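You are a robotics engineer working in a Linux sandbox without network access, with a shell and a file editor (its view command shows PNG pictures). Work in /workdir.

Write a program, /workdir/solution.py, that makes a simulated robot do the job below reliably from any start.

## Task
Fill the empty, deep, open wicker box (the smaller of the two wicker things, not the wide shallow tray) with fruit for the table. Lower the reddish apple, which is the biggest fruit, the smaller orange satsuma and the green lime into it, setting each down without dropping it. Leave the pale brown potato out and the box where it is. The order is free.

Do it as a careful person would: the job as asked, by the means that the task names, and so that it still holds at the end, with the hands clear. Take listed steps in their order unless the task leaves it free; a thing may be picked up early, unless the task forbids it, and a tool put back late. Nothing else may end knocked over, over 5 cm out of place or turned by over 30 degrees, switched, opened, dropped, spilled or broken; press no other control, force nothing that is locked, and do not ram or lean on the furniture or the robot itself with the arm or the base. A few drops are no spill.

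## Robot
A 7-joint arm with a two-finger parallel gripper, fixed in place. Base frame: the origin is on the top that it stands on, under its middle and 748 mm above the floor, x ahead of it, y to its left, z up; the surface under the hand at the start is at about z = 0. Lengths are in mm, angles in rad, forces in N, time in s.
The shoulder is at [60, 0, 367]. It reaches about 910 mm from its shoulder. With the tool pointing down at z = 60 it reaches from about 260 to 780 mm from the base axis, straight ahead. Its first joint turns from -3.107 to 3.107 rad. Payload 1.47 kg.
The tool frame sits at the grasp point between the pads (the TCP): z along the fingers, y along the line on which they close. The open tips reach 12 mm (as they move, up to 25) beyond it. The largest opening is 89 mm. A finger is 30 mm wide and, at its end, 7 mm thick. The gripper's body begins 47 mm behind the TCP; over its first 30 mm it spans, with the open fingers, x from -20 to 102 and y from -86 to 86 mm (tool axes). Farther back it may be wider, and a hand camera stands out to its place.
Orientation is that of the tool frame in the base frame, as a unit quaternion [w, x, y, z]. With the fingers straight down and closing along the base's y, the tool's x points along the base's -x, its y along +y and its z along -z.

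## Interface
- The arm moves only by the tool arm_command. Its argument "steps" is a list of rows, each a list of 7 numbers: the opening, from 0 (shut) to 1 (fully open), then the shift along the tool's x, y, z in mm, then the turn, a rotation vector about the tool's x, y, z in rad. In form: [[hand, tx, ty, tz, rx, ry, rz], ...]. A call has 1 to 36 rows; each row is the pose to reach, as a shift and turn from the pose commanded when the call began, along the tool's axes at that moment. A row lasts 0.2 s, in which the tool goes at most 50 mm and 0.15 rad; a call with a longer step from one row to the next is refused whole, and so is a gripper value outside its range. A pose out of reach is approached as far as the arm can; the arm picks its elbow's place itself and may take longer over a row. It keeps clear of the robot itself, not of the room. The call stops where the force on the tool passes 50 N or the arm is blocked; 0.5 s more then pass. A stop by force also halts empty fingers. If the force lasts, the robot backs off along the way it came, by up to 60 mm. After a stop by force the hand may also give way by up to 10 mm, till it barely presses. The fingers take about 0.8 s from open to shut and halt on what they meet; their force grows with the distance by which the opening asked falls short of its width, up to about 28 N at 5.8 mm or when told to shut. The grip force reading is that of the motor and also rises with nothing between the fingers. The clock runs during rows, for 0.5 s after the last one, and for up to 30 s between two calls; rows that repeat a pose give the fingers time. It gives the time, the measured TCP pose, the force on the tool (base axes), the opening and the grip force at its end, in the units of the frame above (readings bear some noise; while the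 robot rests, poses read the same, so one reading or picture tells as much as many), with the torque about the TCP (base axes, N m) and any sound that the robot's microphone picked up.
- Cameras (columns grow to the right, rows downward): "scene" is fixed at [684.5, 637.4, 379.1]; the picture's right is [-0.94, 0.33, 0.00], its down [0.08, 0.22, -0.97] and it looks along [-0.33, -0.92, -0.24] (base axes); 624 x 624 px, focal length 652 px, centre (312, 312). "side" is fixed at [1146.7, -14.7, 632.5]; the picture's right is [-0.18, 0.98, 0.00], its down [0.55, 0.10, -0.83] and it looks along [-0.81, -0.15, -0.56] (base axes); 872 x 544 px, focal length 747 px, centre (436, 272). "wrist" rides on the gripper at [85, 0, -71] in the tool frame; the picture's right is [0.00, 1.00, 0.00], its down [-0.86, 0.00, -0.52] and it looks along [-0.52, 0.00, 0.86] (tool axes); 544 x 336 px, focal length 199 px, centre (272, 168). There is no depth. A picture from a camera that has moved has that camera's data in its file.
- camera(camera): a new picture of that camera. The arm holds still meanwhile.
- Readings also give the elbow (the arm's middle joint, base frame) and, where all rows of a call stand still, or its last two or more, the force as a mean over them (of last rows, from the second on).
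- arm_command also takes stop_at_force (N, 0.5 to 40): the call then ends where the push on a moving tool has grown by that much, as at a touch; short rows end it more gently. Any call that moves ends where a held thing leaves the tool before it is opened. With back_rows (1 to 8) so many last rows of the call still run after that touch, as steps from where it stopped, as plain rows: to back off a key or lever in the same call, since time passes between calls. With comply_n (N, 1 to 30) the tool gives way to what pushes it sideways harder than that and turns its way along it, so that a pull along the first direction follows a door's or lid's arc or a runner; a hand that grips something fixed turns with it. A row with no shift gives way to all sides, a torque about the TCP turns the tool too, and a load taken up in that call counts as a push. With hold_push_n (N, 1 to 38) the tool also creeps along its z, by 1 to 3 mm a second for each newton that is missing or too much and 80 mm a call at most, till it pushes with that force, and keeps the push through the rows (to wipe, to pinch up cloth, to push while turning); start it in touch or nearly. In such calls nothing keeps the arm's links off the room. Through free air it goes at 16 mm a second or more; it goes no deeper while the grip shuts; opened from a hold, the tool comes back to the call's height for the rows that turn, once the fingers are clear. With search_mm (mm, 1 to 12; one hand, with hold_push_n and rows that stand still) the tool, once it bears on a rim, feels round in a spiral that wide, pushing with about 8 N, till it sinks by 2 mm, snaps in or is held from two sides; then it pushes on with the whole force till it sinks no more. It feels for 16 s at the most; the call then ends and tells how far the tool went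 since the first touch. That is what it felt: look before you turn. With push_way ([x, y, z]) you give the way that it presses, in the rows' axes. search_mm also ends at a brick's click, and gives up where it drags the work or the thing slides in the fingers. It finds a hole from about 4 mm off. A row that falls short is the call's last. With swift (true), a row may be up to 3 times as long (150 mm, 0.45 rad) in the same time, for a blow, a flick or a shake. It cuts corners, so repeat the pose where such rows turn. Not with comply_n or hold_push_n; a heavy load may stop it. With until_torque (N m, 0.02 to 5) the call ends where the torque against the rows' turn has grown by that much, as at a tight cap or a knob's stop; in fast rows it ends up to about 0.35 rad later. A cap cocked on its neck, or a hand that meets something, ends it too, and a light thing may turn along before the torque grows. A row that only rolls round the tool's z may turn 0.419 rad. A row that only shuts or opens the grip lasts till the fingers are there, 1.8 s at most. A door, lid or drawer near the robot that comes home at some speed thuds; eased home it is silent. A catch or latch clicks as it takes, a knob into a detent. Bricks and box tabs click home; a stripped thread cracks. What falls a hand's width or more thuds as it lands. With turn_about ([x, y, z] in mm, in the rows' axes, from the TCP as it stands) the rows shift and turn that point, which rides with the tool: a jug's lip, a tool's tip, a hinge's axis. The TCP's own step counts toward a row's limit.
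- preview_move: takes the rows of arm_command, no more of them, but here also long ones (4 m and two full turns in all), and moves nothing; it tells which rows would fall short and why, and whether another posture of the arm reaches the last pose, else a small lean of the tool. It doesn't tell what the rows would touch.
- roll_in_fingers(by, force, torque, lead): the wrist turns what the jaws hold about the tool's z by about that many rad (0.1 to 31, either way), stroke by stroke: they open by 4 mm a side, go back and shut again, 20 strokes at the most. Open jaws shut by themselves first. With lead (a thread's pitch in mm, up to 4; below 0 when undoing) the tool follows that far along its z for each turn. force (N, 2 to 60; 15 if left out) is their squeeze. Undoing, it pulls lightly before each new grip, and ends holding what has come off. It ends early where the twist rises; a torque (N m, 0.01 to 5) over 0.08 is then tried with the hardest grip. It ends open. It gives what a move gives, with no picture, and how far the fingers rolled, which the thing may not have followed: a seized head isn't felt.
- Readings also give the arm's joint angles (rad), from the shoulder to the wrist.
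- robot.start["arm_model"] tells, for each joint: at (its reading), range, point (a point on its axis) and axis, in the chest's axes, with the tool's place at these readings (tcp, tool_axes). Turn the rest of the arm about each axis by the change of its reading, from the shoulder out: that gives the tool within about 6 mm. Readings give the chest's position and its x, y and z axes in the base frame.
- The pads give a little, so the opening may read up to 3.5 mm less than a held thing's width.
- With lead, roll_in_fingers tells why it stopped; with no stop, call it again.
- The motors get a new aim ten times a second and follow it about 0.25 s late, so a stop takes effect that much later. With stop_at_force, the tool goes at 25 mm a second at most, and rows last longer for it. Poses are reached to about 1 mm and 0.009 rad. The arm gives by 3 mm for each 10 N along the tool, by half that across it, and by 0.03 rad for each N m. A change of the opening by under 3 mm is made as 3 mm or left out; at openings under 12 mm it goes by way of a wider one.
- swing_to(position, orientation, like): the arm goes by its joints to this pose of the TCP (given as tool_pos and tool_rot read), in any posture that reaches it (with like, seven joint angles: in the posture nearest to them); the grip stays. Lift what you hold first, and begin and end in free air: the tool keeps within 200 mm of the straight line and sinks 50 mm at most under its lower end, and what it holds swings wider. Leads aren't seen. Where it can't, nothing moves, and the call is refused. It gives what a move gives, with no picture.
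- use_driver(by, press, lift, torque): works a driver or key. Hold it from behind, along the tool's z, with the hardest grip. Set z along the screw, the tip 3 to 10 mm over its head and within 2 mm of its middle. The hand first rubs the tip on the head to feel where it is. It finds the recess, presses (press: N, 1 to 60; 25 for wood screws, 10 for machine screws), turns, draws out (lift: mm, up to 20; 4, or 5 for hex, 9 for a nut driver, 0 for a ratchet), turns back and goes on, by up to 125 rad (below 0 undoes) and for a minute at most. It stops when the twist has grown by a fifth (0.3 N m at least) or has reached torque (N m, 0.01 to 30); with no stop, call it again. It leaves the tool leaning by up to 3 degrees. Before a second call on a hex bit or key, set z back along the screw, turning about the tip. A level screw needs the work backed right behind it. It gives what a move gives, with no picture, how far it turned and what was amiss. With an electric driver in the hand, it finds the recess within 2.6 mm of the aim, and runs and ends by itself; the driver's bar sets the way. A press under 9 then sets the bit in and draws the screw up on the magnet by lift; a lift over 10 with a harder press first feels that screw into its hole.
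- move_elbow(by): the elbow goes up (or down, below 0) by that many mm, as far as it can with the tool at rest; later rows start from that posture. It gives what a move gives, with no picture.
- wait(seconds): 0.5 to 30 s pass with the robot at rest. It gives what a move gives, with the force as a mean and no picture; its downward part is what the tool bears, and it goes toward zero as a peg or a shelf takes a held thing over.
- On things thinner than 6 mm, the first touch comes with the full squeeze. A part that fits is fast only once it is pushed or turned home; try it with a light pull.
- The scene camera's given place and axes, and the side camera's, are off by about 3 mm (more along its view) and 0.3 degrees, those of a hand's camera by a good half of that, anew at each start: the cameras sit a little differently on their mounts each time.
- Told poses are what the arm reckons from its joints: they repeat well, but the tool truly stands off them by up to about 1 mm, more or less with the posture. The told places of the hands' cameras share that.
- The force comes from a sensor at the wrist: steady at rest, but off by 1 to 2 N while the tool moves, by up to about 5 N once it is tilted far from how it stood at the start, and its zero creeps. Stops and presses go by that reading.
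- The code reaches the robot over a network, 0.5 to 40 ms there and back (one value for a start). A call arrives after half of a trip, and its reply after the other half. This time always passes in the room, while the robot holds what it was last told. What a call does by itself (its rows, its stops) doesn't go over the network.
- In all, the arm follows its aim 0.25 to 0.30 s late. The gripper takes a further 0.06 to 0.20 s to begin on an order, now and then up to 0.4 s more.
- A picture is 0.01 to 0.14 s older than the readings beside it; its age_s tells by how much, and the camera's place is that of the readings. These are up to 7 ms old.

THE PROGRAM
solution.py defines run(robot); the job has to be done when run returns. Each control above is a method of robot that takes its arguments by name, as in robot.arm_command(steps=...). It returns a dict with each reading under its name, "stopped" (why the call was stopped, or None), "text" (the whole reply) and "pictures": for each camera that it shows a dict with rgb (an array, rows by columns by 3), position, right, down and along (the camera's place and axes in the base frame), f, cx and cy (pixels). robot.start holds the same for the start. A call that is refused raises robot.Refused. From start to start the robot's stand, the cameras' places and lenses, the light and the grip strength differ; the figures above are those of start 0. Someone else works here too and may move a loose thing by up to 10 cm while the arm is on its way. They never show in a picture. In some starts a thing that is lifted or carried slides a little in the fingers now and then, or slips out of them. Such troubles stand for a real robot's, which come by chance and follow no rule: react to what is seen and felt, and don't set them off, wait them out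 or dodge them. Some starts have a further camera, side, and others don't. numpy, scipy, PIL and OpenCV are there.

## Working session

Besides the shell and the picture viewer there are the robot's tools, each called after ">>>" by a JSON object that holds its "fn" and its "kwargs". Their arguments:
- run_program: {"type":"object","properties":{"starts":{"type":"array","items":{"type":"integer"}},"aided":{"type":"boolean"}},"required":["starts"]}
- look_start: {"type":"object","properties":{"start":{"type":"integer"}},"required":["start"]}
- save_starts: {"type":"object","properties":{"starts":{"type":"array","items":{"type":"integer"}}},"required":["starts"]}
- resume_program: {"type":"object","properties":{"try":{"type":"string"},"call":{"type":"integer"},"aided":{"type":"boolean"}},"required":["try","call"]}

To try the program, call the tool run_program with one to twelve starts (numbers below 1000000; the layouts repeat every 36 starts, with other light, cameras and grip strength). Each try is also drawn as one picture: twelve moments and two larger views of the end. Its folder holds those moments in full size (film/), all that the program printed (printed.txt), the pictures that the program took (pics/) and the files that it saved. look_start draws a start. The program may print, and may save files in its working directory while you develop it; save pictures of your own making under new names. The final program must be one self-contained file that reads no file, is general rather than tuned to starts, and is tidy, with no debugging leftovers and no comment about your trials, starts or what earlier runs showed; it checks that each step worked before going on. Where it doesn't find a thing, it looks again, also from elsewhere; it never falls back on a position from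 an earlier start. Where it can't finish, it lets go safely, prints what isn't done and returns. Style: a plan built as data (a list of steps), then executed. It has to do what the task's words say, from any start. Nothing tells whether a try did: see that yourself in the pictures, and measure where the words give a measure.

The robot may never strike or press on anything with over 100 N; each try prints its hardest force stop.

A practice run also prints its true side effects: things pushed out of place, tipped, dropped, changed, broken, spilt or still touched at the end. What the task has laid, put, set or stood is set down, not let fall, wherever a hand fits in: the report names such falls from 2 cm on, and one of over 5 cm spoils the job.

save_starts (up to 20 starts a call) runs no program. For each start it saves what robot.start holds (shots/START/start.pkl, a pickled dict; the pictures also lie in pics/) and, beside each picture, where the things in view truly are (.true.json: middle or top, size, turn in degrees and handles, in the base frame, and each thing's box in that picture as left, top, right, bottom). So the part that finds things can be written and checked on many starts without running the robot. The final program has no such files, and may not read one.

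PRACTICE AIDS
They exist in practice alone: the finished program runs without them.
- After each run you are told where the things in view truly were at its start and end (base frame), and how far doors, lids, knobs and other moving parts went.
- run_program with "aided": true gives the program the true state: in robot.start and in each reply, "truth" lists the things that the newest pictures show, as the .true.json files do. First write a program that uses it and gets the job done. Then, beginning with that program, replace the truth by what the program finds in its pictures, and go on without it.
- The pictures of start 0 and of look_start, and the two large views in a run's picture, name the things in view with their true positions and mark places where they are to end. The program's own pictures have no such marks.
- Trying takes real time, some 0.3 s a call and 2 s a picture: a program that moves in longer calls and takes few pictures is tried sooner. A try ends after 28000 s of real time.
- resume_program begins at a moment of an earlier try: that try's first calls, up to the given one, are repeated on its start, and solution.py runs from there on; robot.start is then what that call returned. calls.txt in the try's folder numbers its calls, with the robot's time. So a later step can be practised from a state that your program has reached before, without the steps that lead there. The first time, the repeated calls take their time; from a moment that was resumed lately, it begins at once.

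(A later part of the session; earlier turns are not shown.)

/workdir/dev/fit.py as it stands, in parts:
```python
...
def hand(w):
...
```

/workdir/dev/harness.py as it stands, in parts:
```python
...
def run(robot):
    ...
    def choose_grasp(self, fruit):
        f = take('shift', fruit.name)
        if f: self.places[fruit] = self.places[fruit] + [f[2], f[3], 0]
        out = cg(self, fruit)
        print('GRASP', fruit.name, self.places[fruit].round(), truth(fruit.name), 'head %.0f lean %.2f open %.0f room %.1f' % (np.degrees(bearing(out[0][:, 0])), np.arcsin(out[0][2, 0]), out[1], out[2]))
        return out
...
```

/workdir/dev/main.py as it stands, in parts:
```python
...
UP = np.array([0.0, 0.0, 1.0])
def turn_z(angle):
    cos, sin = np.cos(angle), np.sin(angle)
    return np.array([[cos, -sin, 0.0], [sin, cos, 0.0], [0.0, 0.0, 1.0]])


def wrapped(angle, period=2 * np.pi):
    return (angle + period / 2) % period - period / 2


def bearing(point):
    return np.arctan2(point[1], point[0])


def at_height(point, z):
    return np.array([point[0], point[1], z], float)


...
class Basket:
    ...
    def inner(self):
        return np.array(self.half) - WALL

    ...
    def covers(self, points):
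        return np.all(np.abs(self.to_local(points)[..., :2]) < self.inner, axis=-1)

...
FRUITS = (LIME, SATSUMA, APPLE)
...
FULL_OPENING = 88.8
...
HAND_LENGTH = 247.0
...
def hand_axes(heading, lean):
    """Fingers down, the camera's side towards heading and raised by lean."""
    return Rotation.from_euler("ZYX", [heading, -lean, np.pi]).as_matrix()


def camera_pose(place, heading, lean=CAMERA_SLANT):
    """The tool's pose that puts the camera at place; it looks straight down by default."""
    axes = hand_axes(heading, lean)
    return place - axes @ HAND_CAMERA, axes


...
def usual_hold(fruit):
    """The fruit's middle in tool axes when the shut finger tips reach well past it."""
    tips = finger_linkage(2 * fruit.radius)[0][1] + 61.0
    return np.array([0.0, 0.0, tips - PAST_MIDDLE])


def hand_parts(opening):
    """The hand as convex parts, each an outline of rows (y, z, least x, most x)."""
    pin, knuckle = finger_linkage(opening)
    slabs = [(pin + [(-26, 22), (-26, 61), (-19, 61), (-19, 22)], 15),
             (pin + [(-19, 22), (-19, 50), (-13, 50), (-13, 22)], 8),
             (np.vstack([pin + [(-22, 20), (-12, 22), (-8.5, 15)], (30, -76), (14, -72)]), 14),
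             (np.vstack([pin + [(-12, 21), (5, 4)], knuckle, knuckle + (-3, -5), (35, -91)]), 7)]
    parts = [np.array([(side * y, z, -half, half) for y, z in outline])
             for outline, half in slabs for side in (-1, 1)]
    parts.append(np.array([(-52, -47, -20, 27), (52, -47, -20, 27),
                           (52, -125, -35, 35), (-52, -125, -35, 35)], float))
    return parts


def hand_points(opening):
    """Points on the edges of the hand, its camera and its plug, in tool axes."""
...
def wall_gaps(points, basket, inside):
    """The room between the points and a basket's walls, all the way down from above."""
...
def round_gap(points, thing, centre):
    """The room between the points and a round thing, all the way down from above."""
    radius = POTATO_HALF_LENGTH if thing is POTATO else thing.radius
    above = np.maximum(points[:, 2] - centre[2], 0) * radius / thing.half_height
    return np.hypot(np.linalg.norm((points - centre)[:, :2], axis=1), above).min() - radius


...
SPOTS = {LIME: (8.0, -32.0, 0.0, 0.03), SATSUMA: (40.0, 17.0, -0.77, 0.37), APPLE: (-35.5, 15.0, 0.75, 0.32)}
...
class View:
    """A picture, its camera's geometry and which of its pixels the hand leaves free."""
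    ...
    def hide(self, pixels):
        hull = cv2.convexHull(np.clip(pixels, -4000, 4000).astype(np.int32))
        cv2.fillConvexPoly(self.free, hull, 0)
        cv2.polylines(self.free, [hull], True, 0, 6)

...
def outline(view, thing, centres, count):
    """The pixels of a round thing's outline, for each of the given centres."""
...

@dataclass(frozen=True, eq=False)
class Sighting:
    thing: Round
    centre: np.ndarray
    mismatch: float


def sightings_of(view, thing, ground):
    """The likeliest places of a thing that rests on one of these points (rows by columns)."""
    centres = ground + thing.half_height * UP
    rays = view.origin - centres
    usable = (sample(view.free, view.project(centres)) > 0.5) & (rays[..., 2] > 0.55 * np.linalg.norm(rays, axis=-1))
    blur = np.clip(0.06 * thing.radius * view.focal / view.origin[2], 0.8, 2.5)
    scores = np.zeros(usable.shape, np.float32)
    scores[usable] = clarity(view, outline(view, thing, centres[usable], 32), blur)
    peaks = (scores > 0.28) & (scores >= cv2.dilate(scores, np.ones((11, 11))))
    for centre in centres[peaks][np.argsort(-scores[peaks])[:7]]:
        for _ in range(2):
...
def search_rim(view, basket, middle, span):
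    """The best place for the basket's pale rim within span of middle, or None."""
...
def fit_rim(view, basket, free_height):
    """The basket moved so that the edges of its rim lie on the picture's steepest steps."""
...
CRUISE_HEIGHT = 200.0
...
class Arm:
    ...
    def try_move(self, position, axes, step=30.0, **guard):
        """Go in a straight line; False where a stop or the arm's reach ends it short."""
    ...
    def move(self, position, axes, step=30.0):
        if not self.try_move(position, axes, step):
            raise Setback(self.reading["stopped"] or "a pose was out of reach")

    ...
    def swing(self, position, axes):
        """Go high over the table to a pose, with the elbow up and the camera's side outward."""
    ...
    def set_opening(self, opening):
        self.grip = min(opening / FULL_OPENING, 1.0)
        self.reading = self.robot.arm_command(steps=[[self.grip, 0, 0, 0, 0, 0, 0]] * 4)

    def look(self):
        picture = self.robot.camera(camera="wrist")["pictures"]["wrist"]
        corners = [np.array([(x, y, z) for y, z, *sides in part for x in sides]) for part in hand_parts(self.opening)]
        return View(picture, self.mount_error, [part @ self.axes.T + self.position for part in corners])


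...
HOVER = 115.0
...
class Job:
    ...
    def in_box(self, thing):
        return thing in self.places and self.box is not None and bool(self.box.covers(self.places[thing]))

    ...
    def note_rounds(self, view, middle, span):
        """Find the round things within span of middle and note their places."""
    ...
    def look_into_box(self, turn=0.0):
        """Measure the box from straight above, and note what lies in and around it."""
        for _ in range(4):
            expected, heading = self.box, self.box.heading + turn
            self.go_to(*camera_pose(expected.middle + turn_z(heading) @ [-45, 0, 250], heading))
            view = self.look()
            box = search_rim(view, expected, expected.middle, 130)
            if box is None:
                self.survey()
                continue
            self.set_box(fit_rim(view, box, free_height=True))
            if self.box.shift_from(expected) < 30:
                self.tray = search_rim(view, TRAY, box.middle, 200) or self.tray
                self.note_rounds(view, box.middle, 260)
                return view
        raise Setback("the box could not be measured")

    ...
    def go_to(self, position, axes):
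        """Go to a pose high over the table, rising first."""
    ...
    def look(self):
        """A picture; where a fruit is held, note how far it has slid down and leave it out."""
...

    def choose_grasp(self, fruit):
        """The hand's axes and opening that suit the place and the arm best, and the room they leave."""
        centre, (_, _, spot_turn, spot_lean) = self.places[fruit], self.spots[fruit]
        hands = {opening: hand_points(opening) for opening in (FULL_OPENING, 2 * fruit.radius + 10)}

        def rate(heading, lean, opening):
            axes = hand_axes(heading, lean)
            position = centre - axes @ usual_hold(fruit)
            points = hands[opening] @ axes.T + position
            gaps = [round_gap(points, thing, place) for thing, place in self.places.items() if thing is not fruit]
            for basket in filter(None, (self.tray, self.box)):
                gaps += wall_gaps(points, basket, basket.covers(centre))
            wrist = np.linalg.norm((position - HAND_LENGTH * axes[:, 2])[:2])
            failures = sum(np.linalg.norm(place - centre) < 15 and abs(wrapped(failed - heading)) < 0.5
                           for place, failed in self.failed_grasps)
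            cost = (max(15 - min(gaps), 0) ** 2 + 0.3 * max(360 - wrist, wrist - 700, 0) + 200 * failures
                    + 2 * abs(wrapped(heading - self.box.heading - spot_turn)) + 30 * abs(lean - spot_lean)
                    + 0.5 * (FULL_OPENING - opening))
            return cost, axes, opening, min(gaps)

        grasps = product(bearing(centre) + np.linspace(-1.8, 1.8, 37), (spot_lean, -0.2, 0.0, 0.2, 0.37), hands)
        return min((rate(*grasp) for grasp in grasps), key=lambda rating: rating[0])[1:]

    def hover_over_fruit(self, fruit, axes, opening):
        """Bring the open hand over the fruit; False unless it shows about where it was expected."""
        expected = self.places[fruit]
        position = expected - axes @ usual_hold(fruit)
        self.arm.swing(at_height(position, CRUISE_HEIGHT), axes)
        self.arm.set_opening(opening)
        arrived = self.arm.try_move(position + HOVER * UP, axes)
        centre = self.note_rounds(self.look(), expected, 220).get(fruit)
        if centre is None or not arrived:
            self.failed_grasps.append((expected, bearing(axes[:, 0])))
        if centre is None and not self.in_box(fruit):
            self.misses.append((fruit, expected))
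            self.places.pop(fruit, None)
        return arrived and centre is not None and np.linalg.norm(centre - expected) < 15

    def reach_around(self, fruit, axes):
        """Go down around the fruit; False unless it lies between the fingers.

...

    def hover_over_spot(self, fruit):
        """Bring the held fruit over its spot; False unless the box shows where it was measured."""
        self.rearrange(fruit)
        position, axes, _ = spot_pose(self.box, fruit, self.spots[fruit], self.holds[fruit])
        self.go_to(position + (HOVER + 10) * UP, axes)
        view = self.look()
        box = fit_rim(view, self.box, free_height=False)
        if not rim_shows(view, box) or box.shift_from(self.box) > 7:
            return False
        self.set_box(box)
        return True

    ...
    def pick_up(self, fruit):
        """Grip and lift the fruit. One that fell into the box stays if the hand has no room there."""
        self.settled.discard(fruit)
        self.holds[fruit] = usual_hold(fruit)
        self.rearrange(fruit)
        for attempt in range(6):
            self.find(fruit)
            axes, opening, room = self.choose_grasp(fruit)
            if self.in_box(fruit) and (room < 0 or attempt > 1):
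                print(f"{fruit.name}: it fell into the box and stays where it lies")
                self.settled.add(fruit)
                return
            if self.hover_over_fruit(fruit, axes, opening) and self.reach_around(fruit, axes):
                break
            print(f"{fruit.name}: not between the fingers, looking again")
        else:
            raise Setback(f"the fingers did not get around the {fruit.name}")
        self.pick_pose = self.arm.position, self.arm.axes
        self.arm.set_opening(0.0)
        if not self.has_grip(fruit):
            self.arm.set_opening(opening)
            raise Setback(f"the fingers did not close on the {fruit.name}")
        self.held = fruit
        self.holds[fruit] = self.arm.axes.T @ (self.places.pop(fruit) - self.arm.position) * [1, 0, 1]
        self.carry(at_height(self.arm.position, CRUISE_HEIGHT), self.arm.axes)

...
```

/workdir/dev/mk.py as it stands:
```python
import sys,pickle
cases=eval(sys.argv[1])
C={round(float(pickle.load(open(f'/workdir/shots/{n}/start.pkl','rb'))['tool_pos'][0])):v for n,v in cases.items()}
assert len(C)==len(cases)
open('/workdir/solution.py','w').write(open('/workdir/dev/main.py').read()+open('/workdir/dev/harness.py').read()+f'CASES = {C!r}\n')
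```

```bash
cd /workdir && ls runs/012_start4/pics/*wrist.png | sed 's/.*\///;s/_wrist.png//' | tr '\n' ' ' && python - <<'E'
import cv2,numpy as np,glob,json
fs=sorted(glob.glob('runs/012_start4/pics/*wrist.png'))[-16:]
ims=[]
for f in fs:
    im=cv2.imread(f); j=json.load(open(f[:-3]+'json'))
    cv2.putText(im,f[-13:-10]+' '+str(np.round(j['position']).astype(int)),(5,20),0,.6,(255,255,255),2); ims.append(cv2.resize(im,None,fx=.8,fy=.8))
cv2.imwrite('dev/a.png',np.vstack([np.hstack(ims[i:i+4]) for i in range(0,16,4)]))
E
```

```text
000 002 005 008 010 015 019 024 027 029 032 041 046 050 061 066 070 075 078 080 083 085 087 090 092 094 105 107 112 115 120 128 
```

View /workdir/dev/a.png

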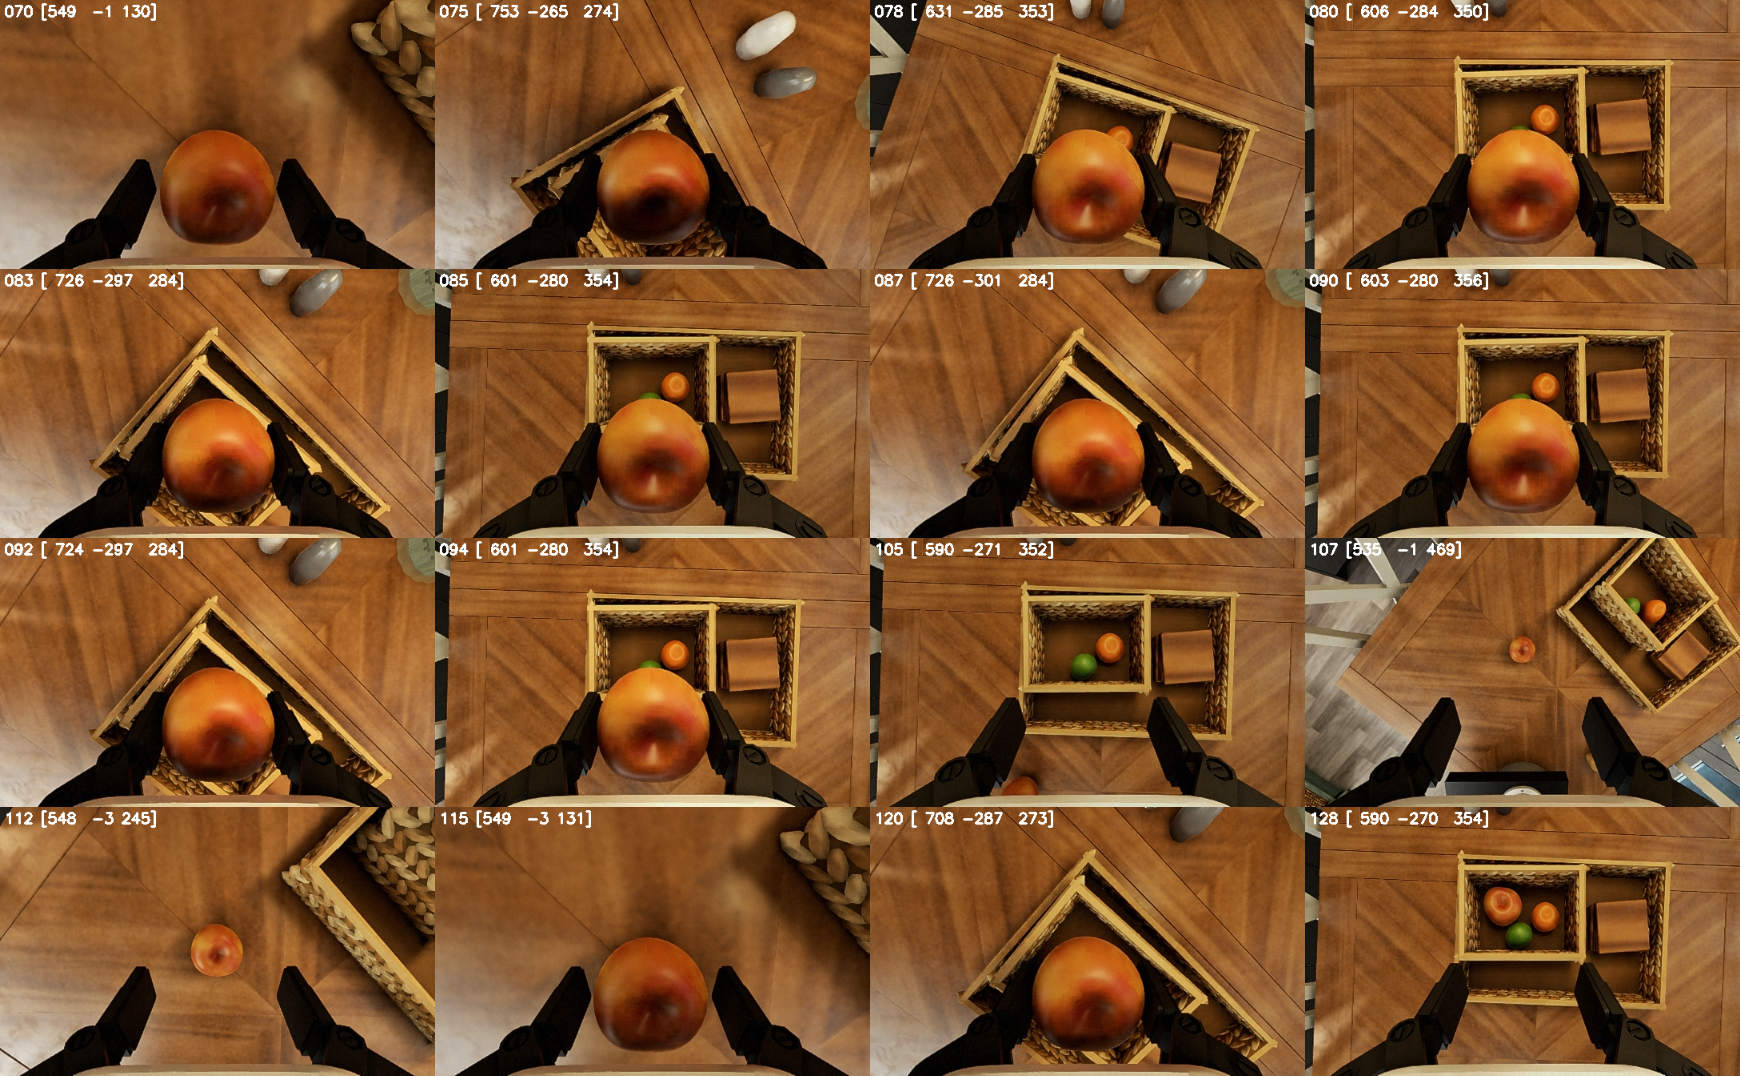

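```bash
cd /workdir/dev && cat > t19.py <<'E'
import main as S, numpy as np
from itertools import product
from dataclasses import replace
box=replace(S.BOX,x=0,y=0,yaw=0)
def room(fruit,c,others,shallow,extra,leans):
    H=S.hand_points(2*fruit.radius+extra); best=-99
    for h,l in product(np.pi/2+np.linspace(-1.8,1.8,37),leans):
        ax=S.hand_axes(h,l); pts=H@ax.T+c-ax@(S.usual_hold(fruit)+[0,0,shallow])
        g=S.wall_gaps(pts,box,True)+[S.round_gap(pts,t,p) for t,p in others.items()]
        best=max(best,min(g))
    return best
for k,f in enumerate(S.FRUITS):
    others={t:np.array([*S.SPOTS[t][:2],16+t.half_height]) for t in S.FRUITS[:k]}
    cs=[np.array([x,y,16+f.half_height]) for x in np.linspace(-1,1,9)*(box.inner[0]-f.radius) for y in np.linspace(-1,1,5)*(box.inner[1]-f.radius)]
    cs=[c for c in cs if all(np.linalg.norm((c-p)[:2])>f.radius+t.radius-3 for t,p in others.items())]
    for sh,ex,le in ((0,10,(-.2,0,.2,.37)),(8,10,(-.2,0,.2,.37)),(8,8,(-.37,-.2,0,.2,.37))):
        r=np.array([room(f,c,others,sh,ex,le) for c in cs]); print(f.name,sh,ex,len(r),[(t,round(float((r>t).mean()),2)) for t in (0,-4,-8)])
E
python t19.py
```

```text
lime 0 10 45 [(0, 0.29), (-4, 0.42), (-8, 0.56)]
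lime 8 10 45 [(0, 0.47), (-4, 0.56), (-8, 0.78)]
lime 8 8 45 [(0, 0.47), (-4, 0.56), (-8, 0.82)]
satsuma 0 10 25 [(0, 0.16), (-4, 0.32), (-8, 0.44)]
satsuma 8 10 25 [(0, 0.32), (-4, 0.4), (-8, 0.64)]
satsuma 8 8 25 [(0, 0.32), (-4, 0.44), (-8, 0.72)]
apple 0 10 8 [(0, 0.0), (-4, 0.25), (-8, 0.5)]
apple 8 10 8 [(0, 0.12), (-4, 0.5), (-8, 0.75)]
apple 8 8 8 [(0, 0.12), (-4, 0.75), (-8, 0.75)]
```

```bash
cd /workdir && python - <<'E'
p='dev/main.py'; s=open(p).read()
def rep(a,b):
    global s
    assert s.count(a)==1,(s.count(a),a)
    s=s.replace(a,b)
rep('''            self.go_to(*camera_pose(expected.middle + turn_z(heading) @ [-45, 0, 250], heading))
''','''            self.go_to(*camera_pose(expected.middle + turn_z(heading) @ standoff, heading))
''')
rep('''        """Measure the box from straight above, and note what lies in and around it."""
''','''        """Measure the box from above, past any held fruit, and note what lies in and around it."""
        standoff = [-100, 0, 265] if self.held else [-45, 0, 250]
''')
rep('''def hand_parts(opening):''','''@dataclass(frozen=True, eq=False)
class Grasp:
    """The hand's axes and opening, the fruit's middle in tool axes and the room around the hand."""
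    axes: np.ndarray
    opening: float
    hold: np.ndarray
    room: float

    def position(self, centre):
        return centre - self.axes @ self.hold

    @property
    def heading(self):
        return bearing(self.axes[:, 0])


def hand_parts(opening):''')
a=s.index("    def choose_grasp"); b=s.index("    def hover_over_spot")
s=s[:a]+'''    def choose_grasp(self, fruit):
        """The grasp that suits the fruit's place, its spot in the box and the arm best."""
        centre, (_, _, spot_turn, spot_lean) = self.places[fruit], self.spots[fruit]
        hands = {opening: hand_points(opening) for opening in (FULL_OPENING, 2 * fruit.radius + 10)}

        def rate(heading, lean, opening, shallower):
            axes, hold = hand_axes(heading, lean), usual_hold(fruit) + [0, 0, shallower]
            position = centre - axes @ hold
            points = hands[opening] @ axes.T + position
            gaps = [round_gap(points, thing, place) for thing, place in self.places.items() if thing is not fruit]
            for basket in filter(None, (self.tray, self.box)):
                gaps += wall_gaps(points, basket, basket.covers(centre))
            wrist = np.linalg.norm((position - HAND_LENGTH * axes[:, 2])[:2])
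            failures = sum(np.linalg.norm(place - centre) < 15 and abs(wrapped(failed - heading)) < 0.5
                           for place, failed in self.failed_grasps)
            cost = (max(15 - min(gaps), 0) ** 2 + 0.3 * max(360 - wrist, wrist - 700, 0) + 200 * failures
                    + 2 * abs(wrapped(heading - self.box.heading - spot_turn)) + 30 * abs(lean - spot_lean)
                    + 0.5 * (FULL_OPENING - opening) + 8 * shallower)
            return cost, Grasp(axes, opening, hold, min(gaps))

        headings = bearing(centre) + np.linspace(-1.8, 1.8, 37)
        choices = product(headings, (spot_lean, -0.2, 0.0, 0.2, 0.37), hands, (0.0, 7.0))
        return min((rate(*choice) for choice in choices), key=lambda rating: rating[0])[1]

    def hover_over_fruit(self, fruit, grasp):
        """Bring the open hand over the fruit; False unless it shows about where it was expected."""
        expected = self.places[fruit]
        self.arm.swing(at_height(grasp.position(expected), CRUISE_HEIGHT), grasp.axes)
        self.arm.set_opening(grasp.opening)
        arrived = self.arm.try_move(grasp.position(expected) + HOVER * UP, grasp.axes)
        centre = self.note_rounds(self.look(), expected, 220).get(fruit)
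        if centre is None or not arrived:
            self.failed_grasps.append((expected, grasp.heading))
        if centre is None and not self.in_box(fruit):
            self.misses.append((fruit, expected))
            self.places.pop(fruit, None)
        return arrived and centre is not None and np.linalg.norm(centre - expected) < 15

    def reach_around(self, fruit, grasp):
        """Go down around the fruit; False unless it lies between the fingers.

        A wall may hide it from down there, so one that has stayed put since an earlier reach need not show.
        """
        centre = self.places[fruit]
        self.arm.move(grasp.position(centre) + (HOVER - 20) * UP, grasp.axes)
        if not self.arm.try_move(grasp.position(centre), grasp.axes, 5.0, stop_at_force=4):
            self.failed_grasps.append((centre, grasp.heading))
            return False
        stayed = any(np.linalg.norm(centre - place) < 8 for place in self.reached)
        self.reached.append(centre)
        seen = self.note_rounds(self.look(), centre, 40).get(fruit)
        return stayed if seen is None else np.linalg.norm(seen - centre) < (12 if stayed else 6)

'''+s[b:]
rep('''            axes, opening, room = self.choose_grasp(fruit)
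            if self.in_box(fruit) and (room < 0 or attempt > 1):''','''            grasp = self.choose_grasp(fruit)
            if self.in_box(fruit) and (grasp.room < -8 or attempt > 3):''')
rep("self.hover_over_fruit(fruit, axes, opening) and self.reach_around(fruit, axes)","self.hover_over_fruit(fruit, grasp) and self.reach_around(fruit, grasp)")
rep('''            self.arm.set_opening(opening)
            raise''','''            self.arm.set_opening(grasp.opening)
            raise''')
open(p,'w').write(s)
p='dev/harness.py'; s=open(p).read()
rep("'head %.0f lean %.2f open %.0f room %.1f' % (np.degrees(bearing(out[0][:, 0])), np.arcsin(out[0][2, 0]), out[1], out[2]))","'head %.0f lean %.2f open %.0f hold %.0f room %.1f' % (np.degrees(out.heading), np.arcsin(out.axes[2, 0]), out.opening, out.hold[2]-usual_hold(fruit)[2], out.room))")
open(p,'w').write(s)
E
python dev/mk.py "{4:[('carry','satsuma',0.9),('box','lime',50,0,0),('box','apple',-30,40,0.3)],5:[('carry','lime',0.9),('carry','apple',0.9)],6:[('down','lime',0.1),('down','satsuma',0.1),('down','apple',0.1)],7:[('carry','lime',0.8),('carry','satsuma',0.97),('box','apple',60,-60,0)]}"
```

```text
(no output)
```

>>> {"fn": "run_program", "kwargs": {"starts": [4,5,6,7], "aided": true}}

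```text
start 4: the program ran to its end; ended at 166 s after 96 calls; force stops 0; side effects: none; picture: runs/013_start4/film.png
truly, at the start (base frame, mm): apple middle [495.0, 0.0, 31.0], turned -135.0 degrees; napkin basket middle [622.0, -297.0, 56.0], turned -133.0 degrees; satsuma middle [355.0, -71.0, 22.0], turned -135.0 degrees; lime middle [296.0, -226.0, 22.0], turned -135.0 degrees; coaster middle [481.0, -424.0, 52.0], turned -128.0 degrees; coaster middle [480.0, -425.0, 44.0], turned -133.0 degrees; coaster middle [480.0, -425.0, 36.0], turned -134.0 degrees; coaster middle [483.0, -422.0, 28.0], turned -132.0 degrees; coaster middle [482.0, -423.0, 20.0], turned -133.0 degrees; coaster middle [482.0, -423.0, 12.0], turned -130.0 degrees; woven tray middle [552.0, -332.0, 31.0], turned -135.0 degrees; potato middle [134.0, -247.0, 24.0], turned -135.0 degrees
truly, at the end (base frame, mm): apple middle [658.0, -281.0, 47.0], turned -137.0 degrees; napkin basket middle [620.0, -298.0, 56.0], turned -132.0 degrees; satsuma middle [609.0, -343.0, 38.0], turned -150.0 degrees; lime middle [593.0, -272.0, 38.0], turned -142.0 degrees; woven tray middle [552.0, -332.0, 31.0], turned -135.0 degrees; coaster middle [481.0, -424.0, 52.0], turned -128.0 degrees; coaster middle [480.0, -425.0, 44.0], turned -133.0 degrees; coaster middle [480.0, -425.0, 36.0], turned -134.0 degrees; coaster middle [483.0, -422.0, 28.0], turned -132.0 degrees; coaster middle [482.0, -423.0, 20.0], turned -133.0 degrees; coaster middle [482.0, -423.0, 12.0], turned -130.0 degrees; pepper pot middle [834.0, -438.0, 39.0], turned -135.0 degrees; salt pot middle [884.0, -389.0, 39.0], turned -135.0 degrees
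CASE 341 [('carry', 'satsuma', 0.9), ('box', 'lime', 50, 0, 0), ('box', 'apple', -30, 40, 0.3)]
GRASP lime [ 298. -227.   22.] ([296, -226, 22], 0) head -43 lean 0.03 open 89 hold 0 room 44.2
lime: the box is not where it was, looking again
GRASP satsuma [359. -76.  22.] ([355, -71, 22], 6) head -92 lean 0.37 open 89 hold 0 room 63.1
DROP ('carry', 'satsuma', 0.9) [ 582. -309.  177.]
lower_into_box: the satsuma slipped out of the fingers
GRASP satsuma [ 591. -336.   39.] ([590, -335, 38], 6) head -93 lean 0.20 open 66 hold 7 room -3.0
GRASP apple [501.   5.  30.] ([495, 0, 31], 0) head 1 lean 0.36 open 89 hold 0 room 95.8
apple: the box is not where it was, looking again
apple: the box is not where it was, looking again
Done: all three fruits are in the box.

start 5: the program ran to its end; ended at 189 s after 104 calls; force stops 0; side effects: none; picture: runs/013_start5/film.png
truly, at the start (base frame, mm): apple middle [530.0, 35.0, 31.0], turned -135.0 degrees; napkin basket middle [658.0, -262.0, 56.0], turned -133.0 degrees; satsuma middle [391.0, -36.0, 22.0], turned -135.0 degrees; lime middle [332.0, -191.0, 22.0], turned -135.0 degrees
truly, at the end (base frame, mm): apple middle [695.0, -247.0, 47.0], turned 143.0 degrees; napkin basket middle [658.0, -262.0, 56.0], turned -133.0 degrees; satsuma middle [641.0, -301.0, 38.0], turned -137.0 degrees; lime middle [621.0, -248.0, 36.0], turned -80.0 degrees; woven tray middle [587.0, -297.0, 31.0], turned -135.0 degrees; coaster middle [516.0, -389.0, 52.0], turned -128.0 degrees; coaster middle [515.0, -390.0, 44.0], turned -133.0 degrees; coaster middle [516.0, -390.0, 36.0], turned -134.0 degrees; coaster middle [518.0, -387.0, 28.0], turned -132.0 degrees; coaster middle [517.0, -388.0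, 20.0], turned -133.0 degrees; coaster middle [517.0, -388.0, 12.0], turned -130.0 degrees; pepper pot middle [870.0, -403.0, 39.0], turned -135.0 degrees; salt pot middle [919.0, -353.0, 39.0], turned -135.0 degrees
CASE 355 [('carry', 'lime', 0.9), ('carry', 'apple', 0.9)]
GRASP lime [ 332. -190.   22.] ([332, -191, 22], 0) head -41 lean 0.03 open 89 hold 0 room 42.5
DROP ('carry', 'lime', 0.9) [ 597. -238.  175.]
lower_into_box: the lime slipped out of the fingers
GRASP lime [ 668. -301.   38.] ([669, -303, 36], 157) head -64 lean 0.20 open 62 hold 7 room 0.9
lime: not between the fingers, looking again
GRASP lime [ 666. -301.   38.] ([669, -303, 36], 157) head -64 lean 0.37 open 62 hold 7 room 1.8
GRASP satsuma [391. -38.  22.] ([391, -36, 22], 6) head -86 lean 0.37 open 89 hold 0 room 56.6
GRASP apple [535.  37.  30.] ([530, 35, 31], 0) head -2 lean 0.32 open 89 hold 0 room 89.3
DROP ('carry', 'apple', 0.9) [ 675. -217.  179.]
lower_into_box: the apple slipped out of the fingers
GRASP apple [ 676. -217.   47.] ([675, -217, 47], 0) head 85 lean 0.37 open 82 hold 7 room -2.5
Done: all three fruits are in the box.

start 6: the program ran to its end; ended at 166 s after 101 calls; force stops 0; side effects: none; picture: runs/013_start6/film.png
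truly, at the start (base frame, mm): apple middle [566.0, 71.0, 31.0], turned -135.0 degrees; napkin basket middle [693.0, -226.0, 56.0], turned -133.0 degrees; satsuma middle [426.0, 0.0, 22.0], turned -135.0 degrees; lime middle [367.0, -156.0, 22.0], turned -135.0 degrees; coaster middle [552.0, -354.0, 52.0], turned -128.0 degrees; coaster middle [550.0, -355.0, 44.0], turned -133.0 degrees; coaster middle [551.0, -354.0, 36.0], turned -134.0 degrees; coaster middle [554.0, -351.0, 28.0], turned -132.0 degrees; potato middle [205.0, -177.0, 24.0], turned -135.0 degrees; coaster middle [553.0, -352.0, 20.0], turned -133.0 degrees; coaster middle [553.0, -352.0, 12.0], turned -130.0 degrees; woven tray middle [622.0, -262.0, 31.0], turned -135.0 degrees
truly, at the end (base frame, mm): apple middle [727.0, -209.0, 47.0], turned -130.0 degrees; napkin basket middle [693.0, -226.0, 56.0], turned -133.0 degrees; satsuma middle [689.0, -285.0, 38.0], turned -136.0 degrees; lime middle [662.0, -206.0, 38.0], turned -131.0 degrees; woven tray middle [622.0, -262.0, 31.0], turned -135.0 degrees; coaster middle [552.0, -354.0, 52.0], turned -128.0 degrees; coaster middle [550.0, -355.0, 44.0], turned -133.0 degrees; coaster middle [551.0, -354.0, 36.0], turned -134.0 degrees; coaster middle [554.0, -351.0, 28.0], turned -132.0 degrees; coaster middle [553.0, -352.0, 20.0], turned -133.0 degrees; coaster middle [553.0, -353.0, 12.0], turned -130.0 degrees; pepper pot middle [905.0, -368.0, 39.0], turned -135.0 degrees; salt pot middle [955.0, -318.0, 39.0], turned -135.0 degrees
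CASE 383 [('down', 'lime', 0.1), ('down', 'satsuma', 0.1), ('down', 'apple', 0.1)]
GRASP lime [ 370. -157.   22.] ([367, -156, 22], 0) head -40 lean 0.03 open 89 hold 0 room 43.4
DROP ('down', 'lime', 0.1) [ 665. -210.  137.]
lower_into_box: the lime slipped out of the fingers
GRASP lime [ 671. -194.   41.] ([671, -196, 38], 0) head -45 lean 0.00 open 62 hold 7 room 5.6
GRASP satsuma [427.  -2.  22.] ([426, 0, 22], 6) head -86 lean 0.37 open 89 hold 0 room 61.5
DROP ('down', 'satsuma', 0.1) [ 679. -264.  135.]
lower_into_box: the satsuma slipped out of the fingers
GRASP satsuma [ 690. -283.   40.] ([689, -285, 38], 6) head -80 lean 0.37 open 66 hold 7 room -10.8
satsuma: it fell into the box and stays where it lies
GRASP apple [573.  72.  30.] ([566, 71, 31], 0) head 1 lean 0.32 open 89 hold 0 room 88.1
DROP ('down', 'apple', 0.1) [ 729. -210.  140.]
lower_into_box: the apple slipped out of the fingers
GRASP apple [ 730. -209.   49.] ([728, -209, 47], 0) head -5 lean 0.37 open 82 hold 7 room 2.2
Done: all three fruits are in the box.

start 7: the program ran to its end; ended at 161 s after 93 calls; force stops 0; side effects: satsuma was dropped, not set down; picture: runs/013_start7/film.png
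truly, at the start (base frame, mm): apple middle [495.0, 0.0, 31.0], turned -135.0 degrees; napkin basket middle [622.0, -297.0, 56.0], turned -133.0 degrees; satsuma middle [355.0, -71.0, 22.0], turned -135.0 degrees; lime middle [296.0, -226.0, 22.0], turned -135.0 degrees
truly, at the end (base frame, mm): apple middle [657.0, -296.0, 47.0], turned -137.0 degrees; napkin basket middle [622.0, -297.0, 56.0], turned -133.0 degrees; satsuma middle [612.0, -362.0, 38.0], turned -140.0 degrees; lime middle [639.0, -227.0, 38.0], turned 43.0 degrees; woven tray middle [552.0, -332.0, 31.0], turned -135.0 degrees; coaster middle [481.0, -424.0, 52.0], turned -128.0 degrees; coaster middle [480.0, -425.0, 44.0], turned -133.0 degrees; coaster middle [480.0, -425.0, 36.0], turned -134.0 degrees; coaster middle [483.0, -422.0, 28.0], turned -132.0 degrees; coaster middle [482.0, -423.0, 20.0], turned -133.0 degrees; coaster middle [482.0, -423.0, 12.0], turned -130.0 degrees; pepper pot middle [834.0, -438.0, 39.0], turned -135.0 degrees; salt pot middle [884.0, -389.0, 39.0], turned -135.0 degrees
CASE 452 [('carry', 'lime', 0.8), ('carry', 'satsuma', 0.97), ('box', 'apple', 60, -60, 0)]
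GRASP lime [ 298. -227.   22.] ([296, -226, 22], 0) head -43 lean 0.03 open 89 hold 0 room 44.4
DROP ('carry', 'lime', 0.8) [ 532. -268.  177.]
lower_into_box: the lime slipped out of the fingers
GRASP lime [ 518. -220.   30.] ([518, -221, 36], 114) head -46 lean 0.03 open 62 hold 0 room 2.7
lime: not between the fingers, looking again
GRASP lime [ 517. -219.   30.] ([518, -221, 36], 114) head -46 lean 0.00 open 89 hold 0 room 1.3
GRASP satsuma [359. -75.  22.] ([355, -71, 22], 6) head -92 lean 0.37 open 89 hold 0 room 56.5
DROP ('carry', 'satsuma', 0.97) [ 601. -326.  172.]
lower_into_box: the satsuma slipped out of the fingers
GRASP satsuma [ 613. -360.   39.] ([612, -362, 38], 6) head -82 lean 0.37 open 66 hold 7 room -11.5
satsuma: it fell into the box and stays where it lies
GRASP apple [496.   1.  30.] ([495, 0, 31], 0) head -17 lean 0.37 open 89 hold 0 room 100.8
SPOT apple [-24.21, 24.57, 0.49, 0.37]
apple: the box is not where it was, looking again
SPOT apple [-23.18, 22.75, 0.39, 0.38]
Done: all three fruits are in the box.
```

```bash
cd /workdir && python - <<'E'
import cv2,numpy as np,glob,json
fs=sorted(glob.glob('runs/013_start4/pics/*wrist.png'))[-9:]+sorted(glob.glob('runs/013_start7/pics/*wrist.png'))[-7:]
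ims=[]
for f in fs:
    im=cv2.imread(f); j=json.load(open(f[:-3]+'json'))
    cv2.putText(im,f[-13:-10]+' '+str(np.round(j['position']).astype(int)),(5,20),0,.6,(255,255,255),2); ims.append(cv2.resize(im,None,fx=.8,fy=.8))
cv2.imwrite('dev/a.png',np.vstack([np.hstack(ims[i:i+4]) for i in range(0,16,4)]))
E
```

```text
(no output)
```

View /workdir/dev/a.png

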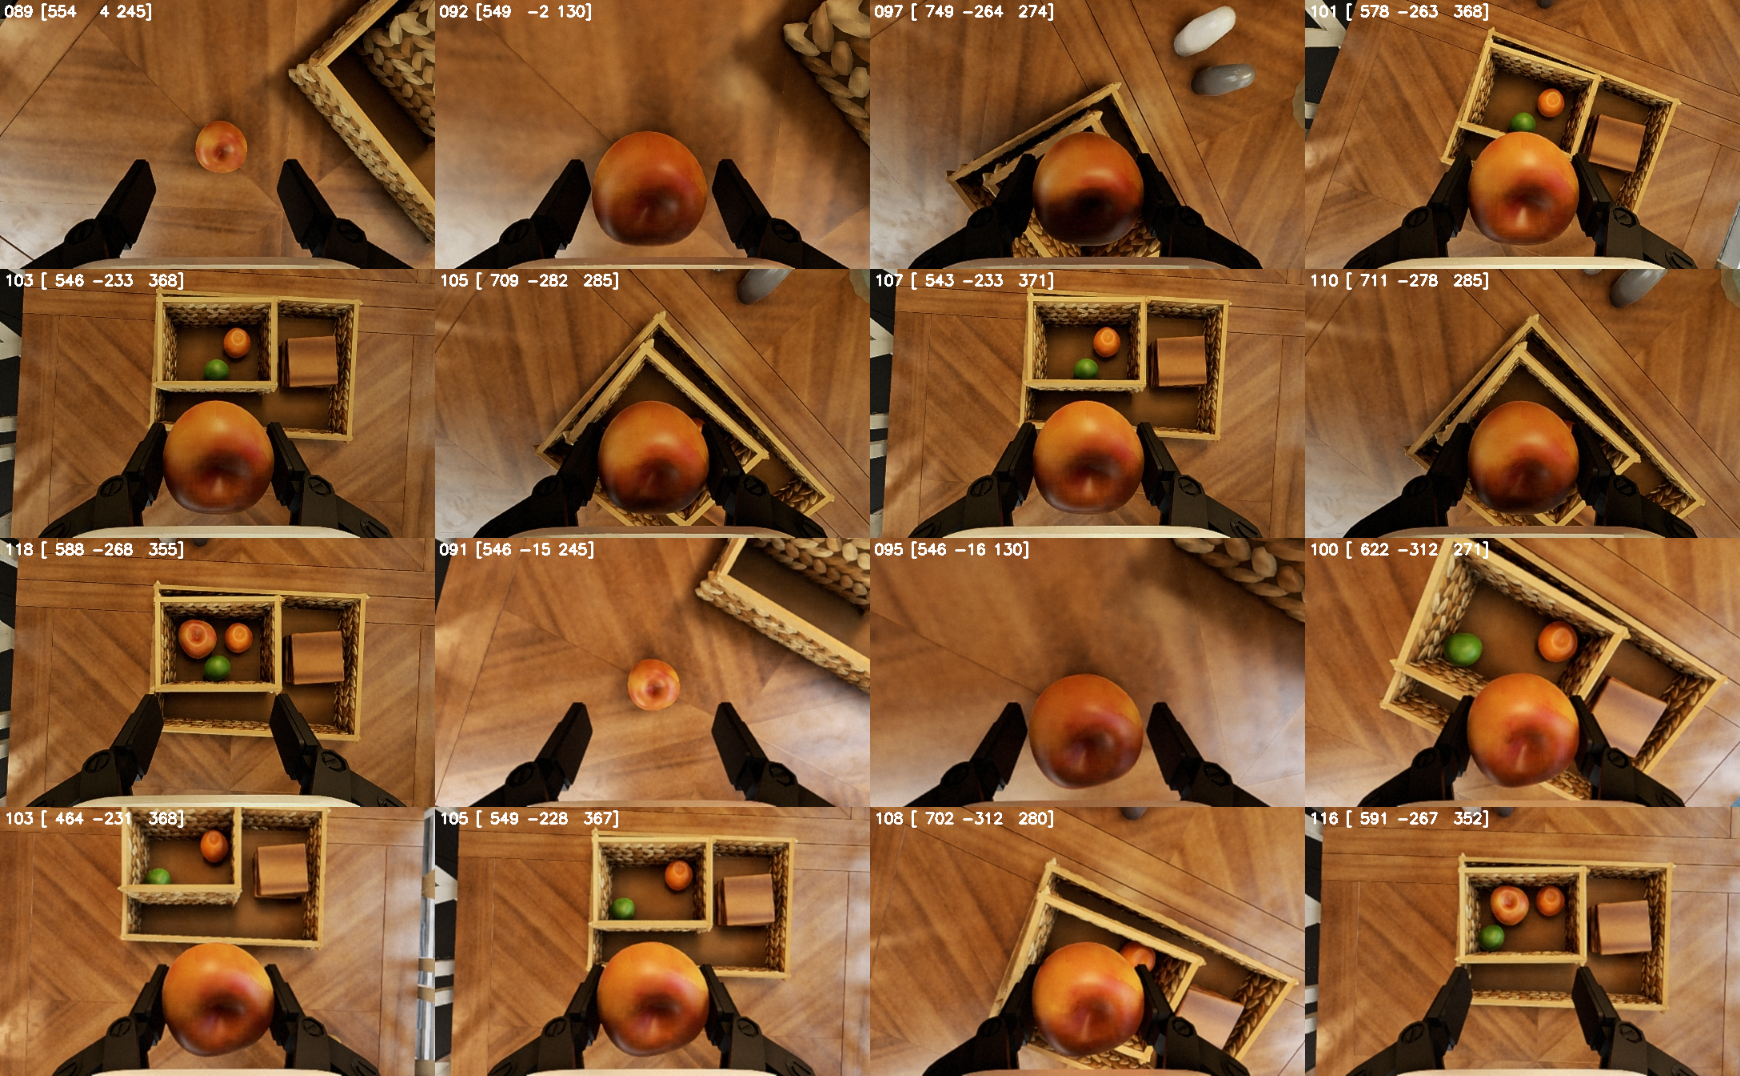

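```bash
cd /workdir/dev && cat > t20.py <<'E'
import main as S, numpy as np, json, cv2
from dataclasses import replace
def view(f,err,opening=70):
    j=json.load(open(f[:-3]+'json')); j['rgb']=cv2.imread(f)[...,::-1]
    ax=np.array([j['right'],j['down'],j['along']]); M=np.array([[0,1,0],[-.857,0,-.517],[-.517,0,.857]])
    R=ax.T@M; p=np.array(j['position'])-R@S.HAND_CAMERA
    v=S.View(j,np.array(err),[np.array([(x,y,z) for y,z,a,b in part for x in (a,b)])@R.T+p for part in S.hand_parts(opening)])
    if opening<80: v.hide(S.outline(v,S.APPLE,R@S.usual_hold(S.APPLE)+p,64))
    return v
for run,err,top,ns in (('013_start4',(1.5,1.2,3.),104.2,(101,103,107,118)),('012_start4',(1.5,1.2,3.),104.2,(78,80,85,105))):
  for n in ns:
    v=view(f'/workdir/runs/{run}/pics/{n:03d}_wrist.png',err,88.8 if n in(118,105) else 70)
    e=replace(S.BOX,top=top,x=620,y=-298,yaw=np.radians(-132))
    b=S.search_rim(v,e,e.middle,130)
    print(run,n,*[np.round([c.x,c.y,np.degrees(c.yaw),c.top],1) for c in (b,S.fit_rim(v,b,True),S.fit_rim(v,b,False))])
E
python t20.py
```

```text
013_start4 101 [ 617.8 -296.  -132.   104.2] [ 619.5 -298.7 -131.8  104.4] [ 619.6 -298.8 -131.7  104.2]
013_start4 103 [ 620.  -298.  -132.   104.2] [ 618.9 -297.4 -131.2  107.2] [ 618.8 -298.7 -131.6  104.2]
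013_start4 107 [ 617.8 -296.  -132.   104.2] [ 619.1 -296.6 -131.3  106.8] [ 619.  -297.2 -131.4  104.2]
013_start4 118 [ 620.  -298.  -132.   104.2] [ 618.6 -299.8 -132.1  104. ] [ 618.6 -299.9 -132.1  104.2]
012_start4 78 [ 637.2 -310.4 -133.9  104.2] [ 637.7 -314.8 -134.4  101.5] [ 637.3 -313.7 -134.3  104.2]
012_start4 80 [ 635.1 -312.6 -133.9  104.2] [ 634.1 -311.5 -132.7  104.5] [ 634.3 -311.5 -132.8  104.2]
012_start4 85 [ 633.  -310.5 -133.9  104.2] [ 635.5 -312.3 -133.9  105.5] [ 634.6 -312.3 -132.5  104.2]
012_start4 105 [ 622.2 -300.1 -133.9  104.2] [ 620.5 -300.2 -132.5  105. ] [ 620.6 -300.2 -132.6  104.2]
```

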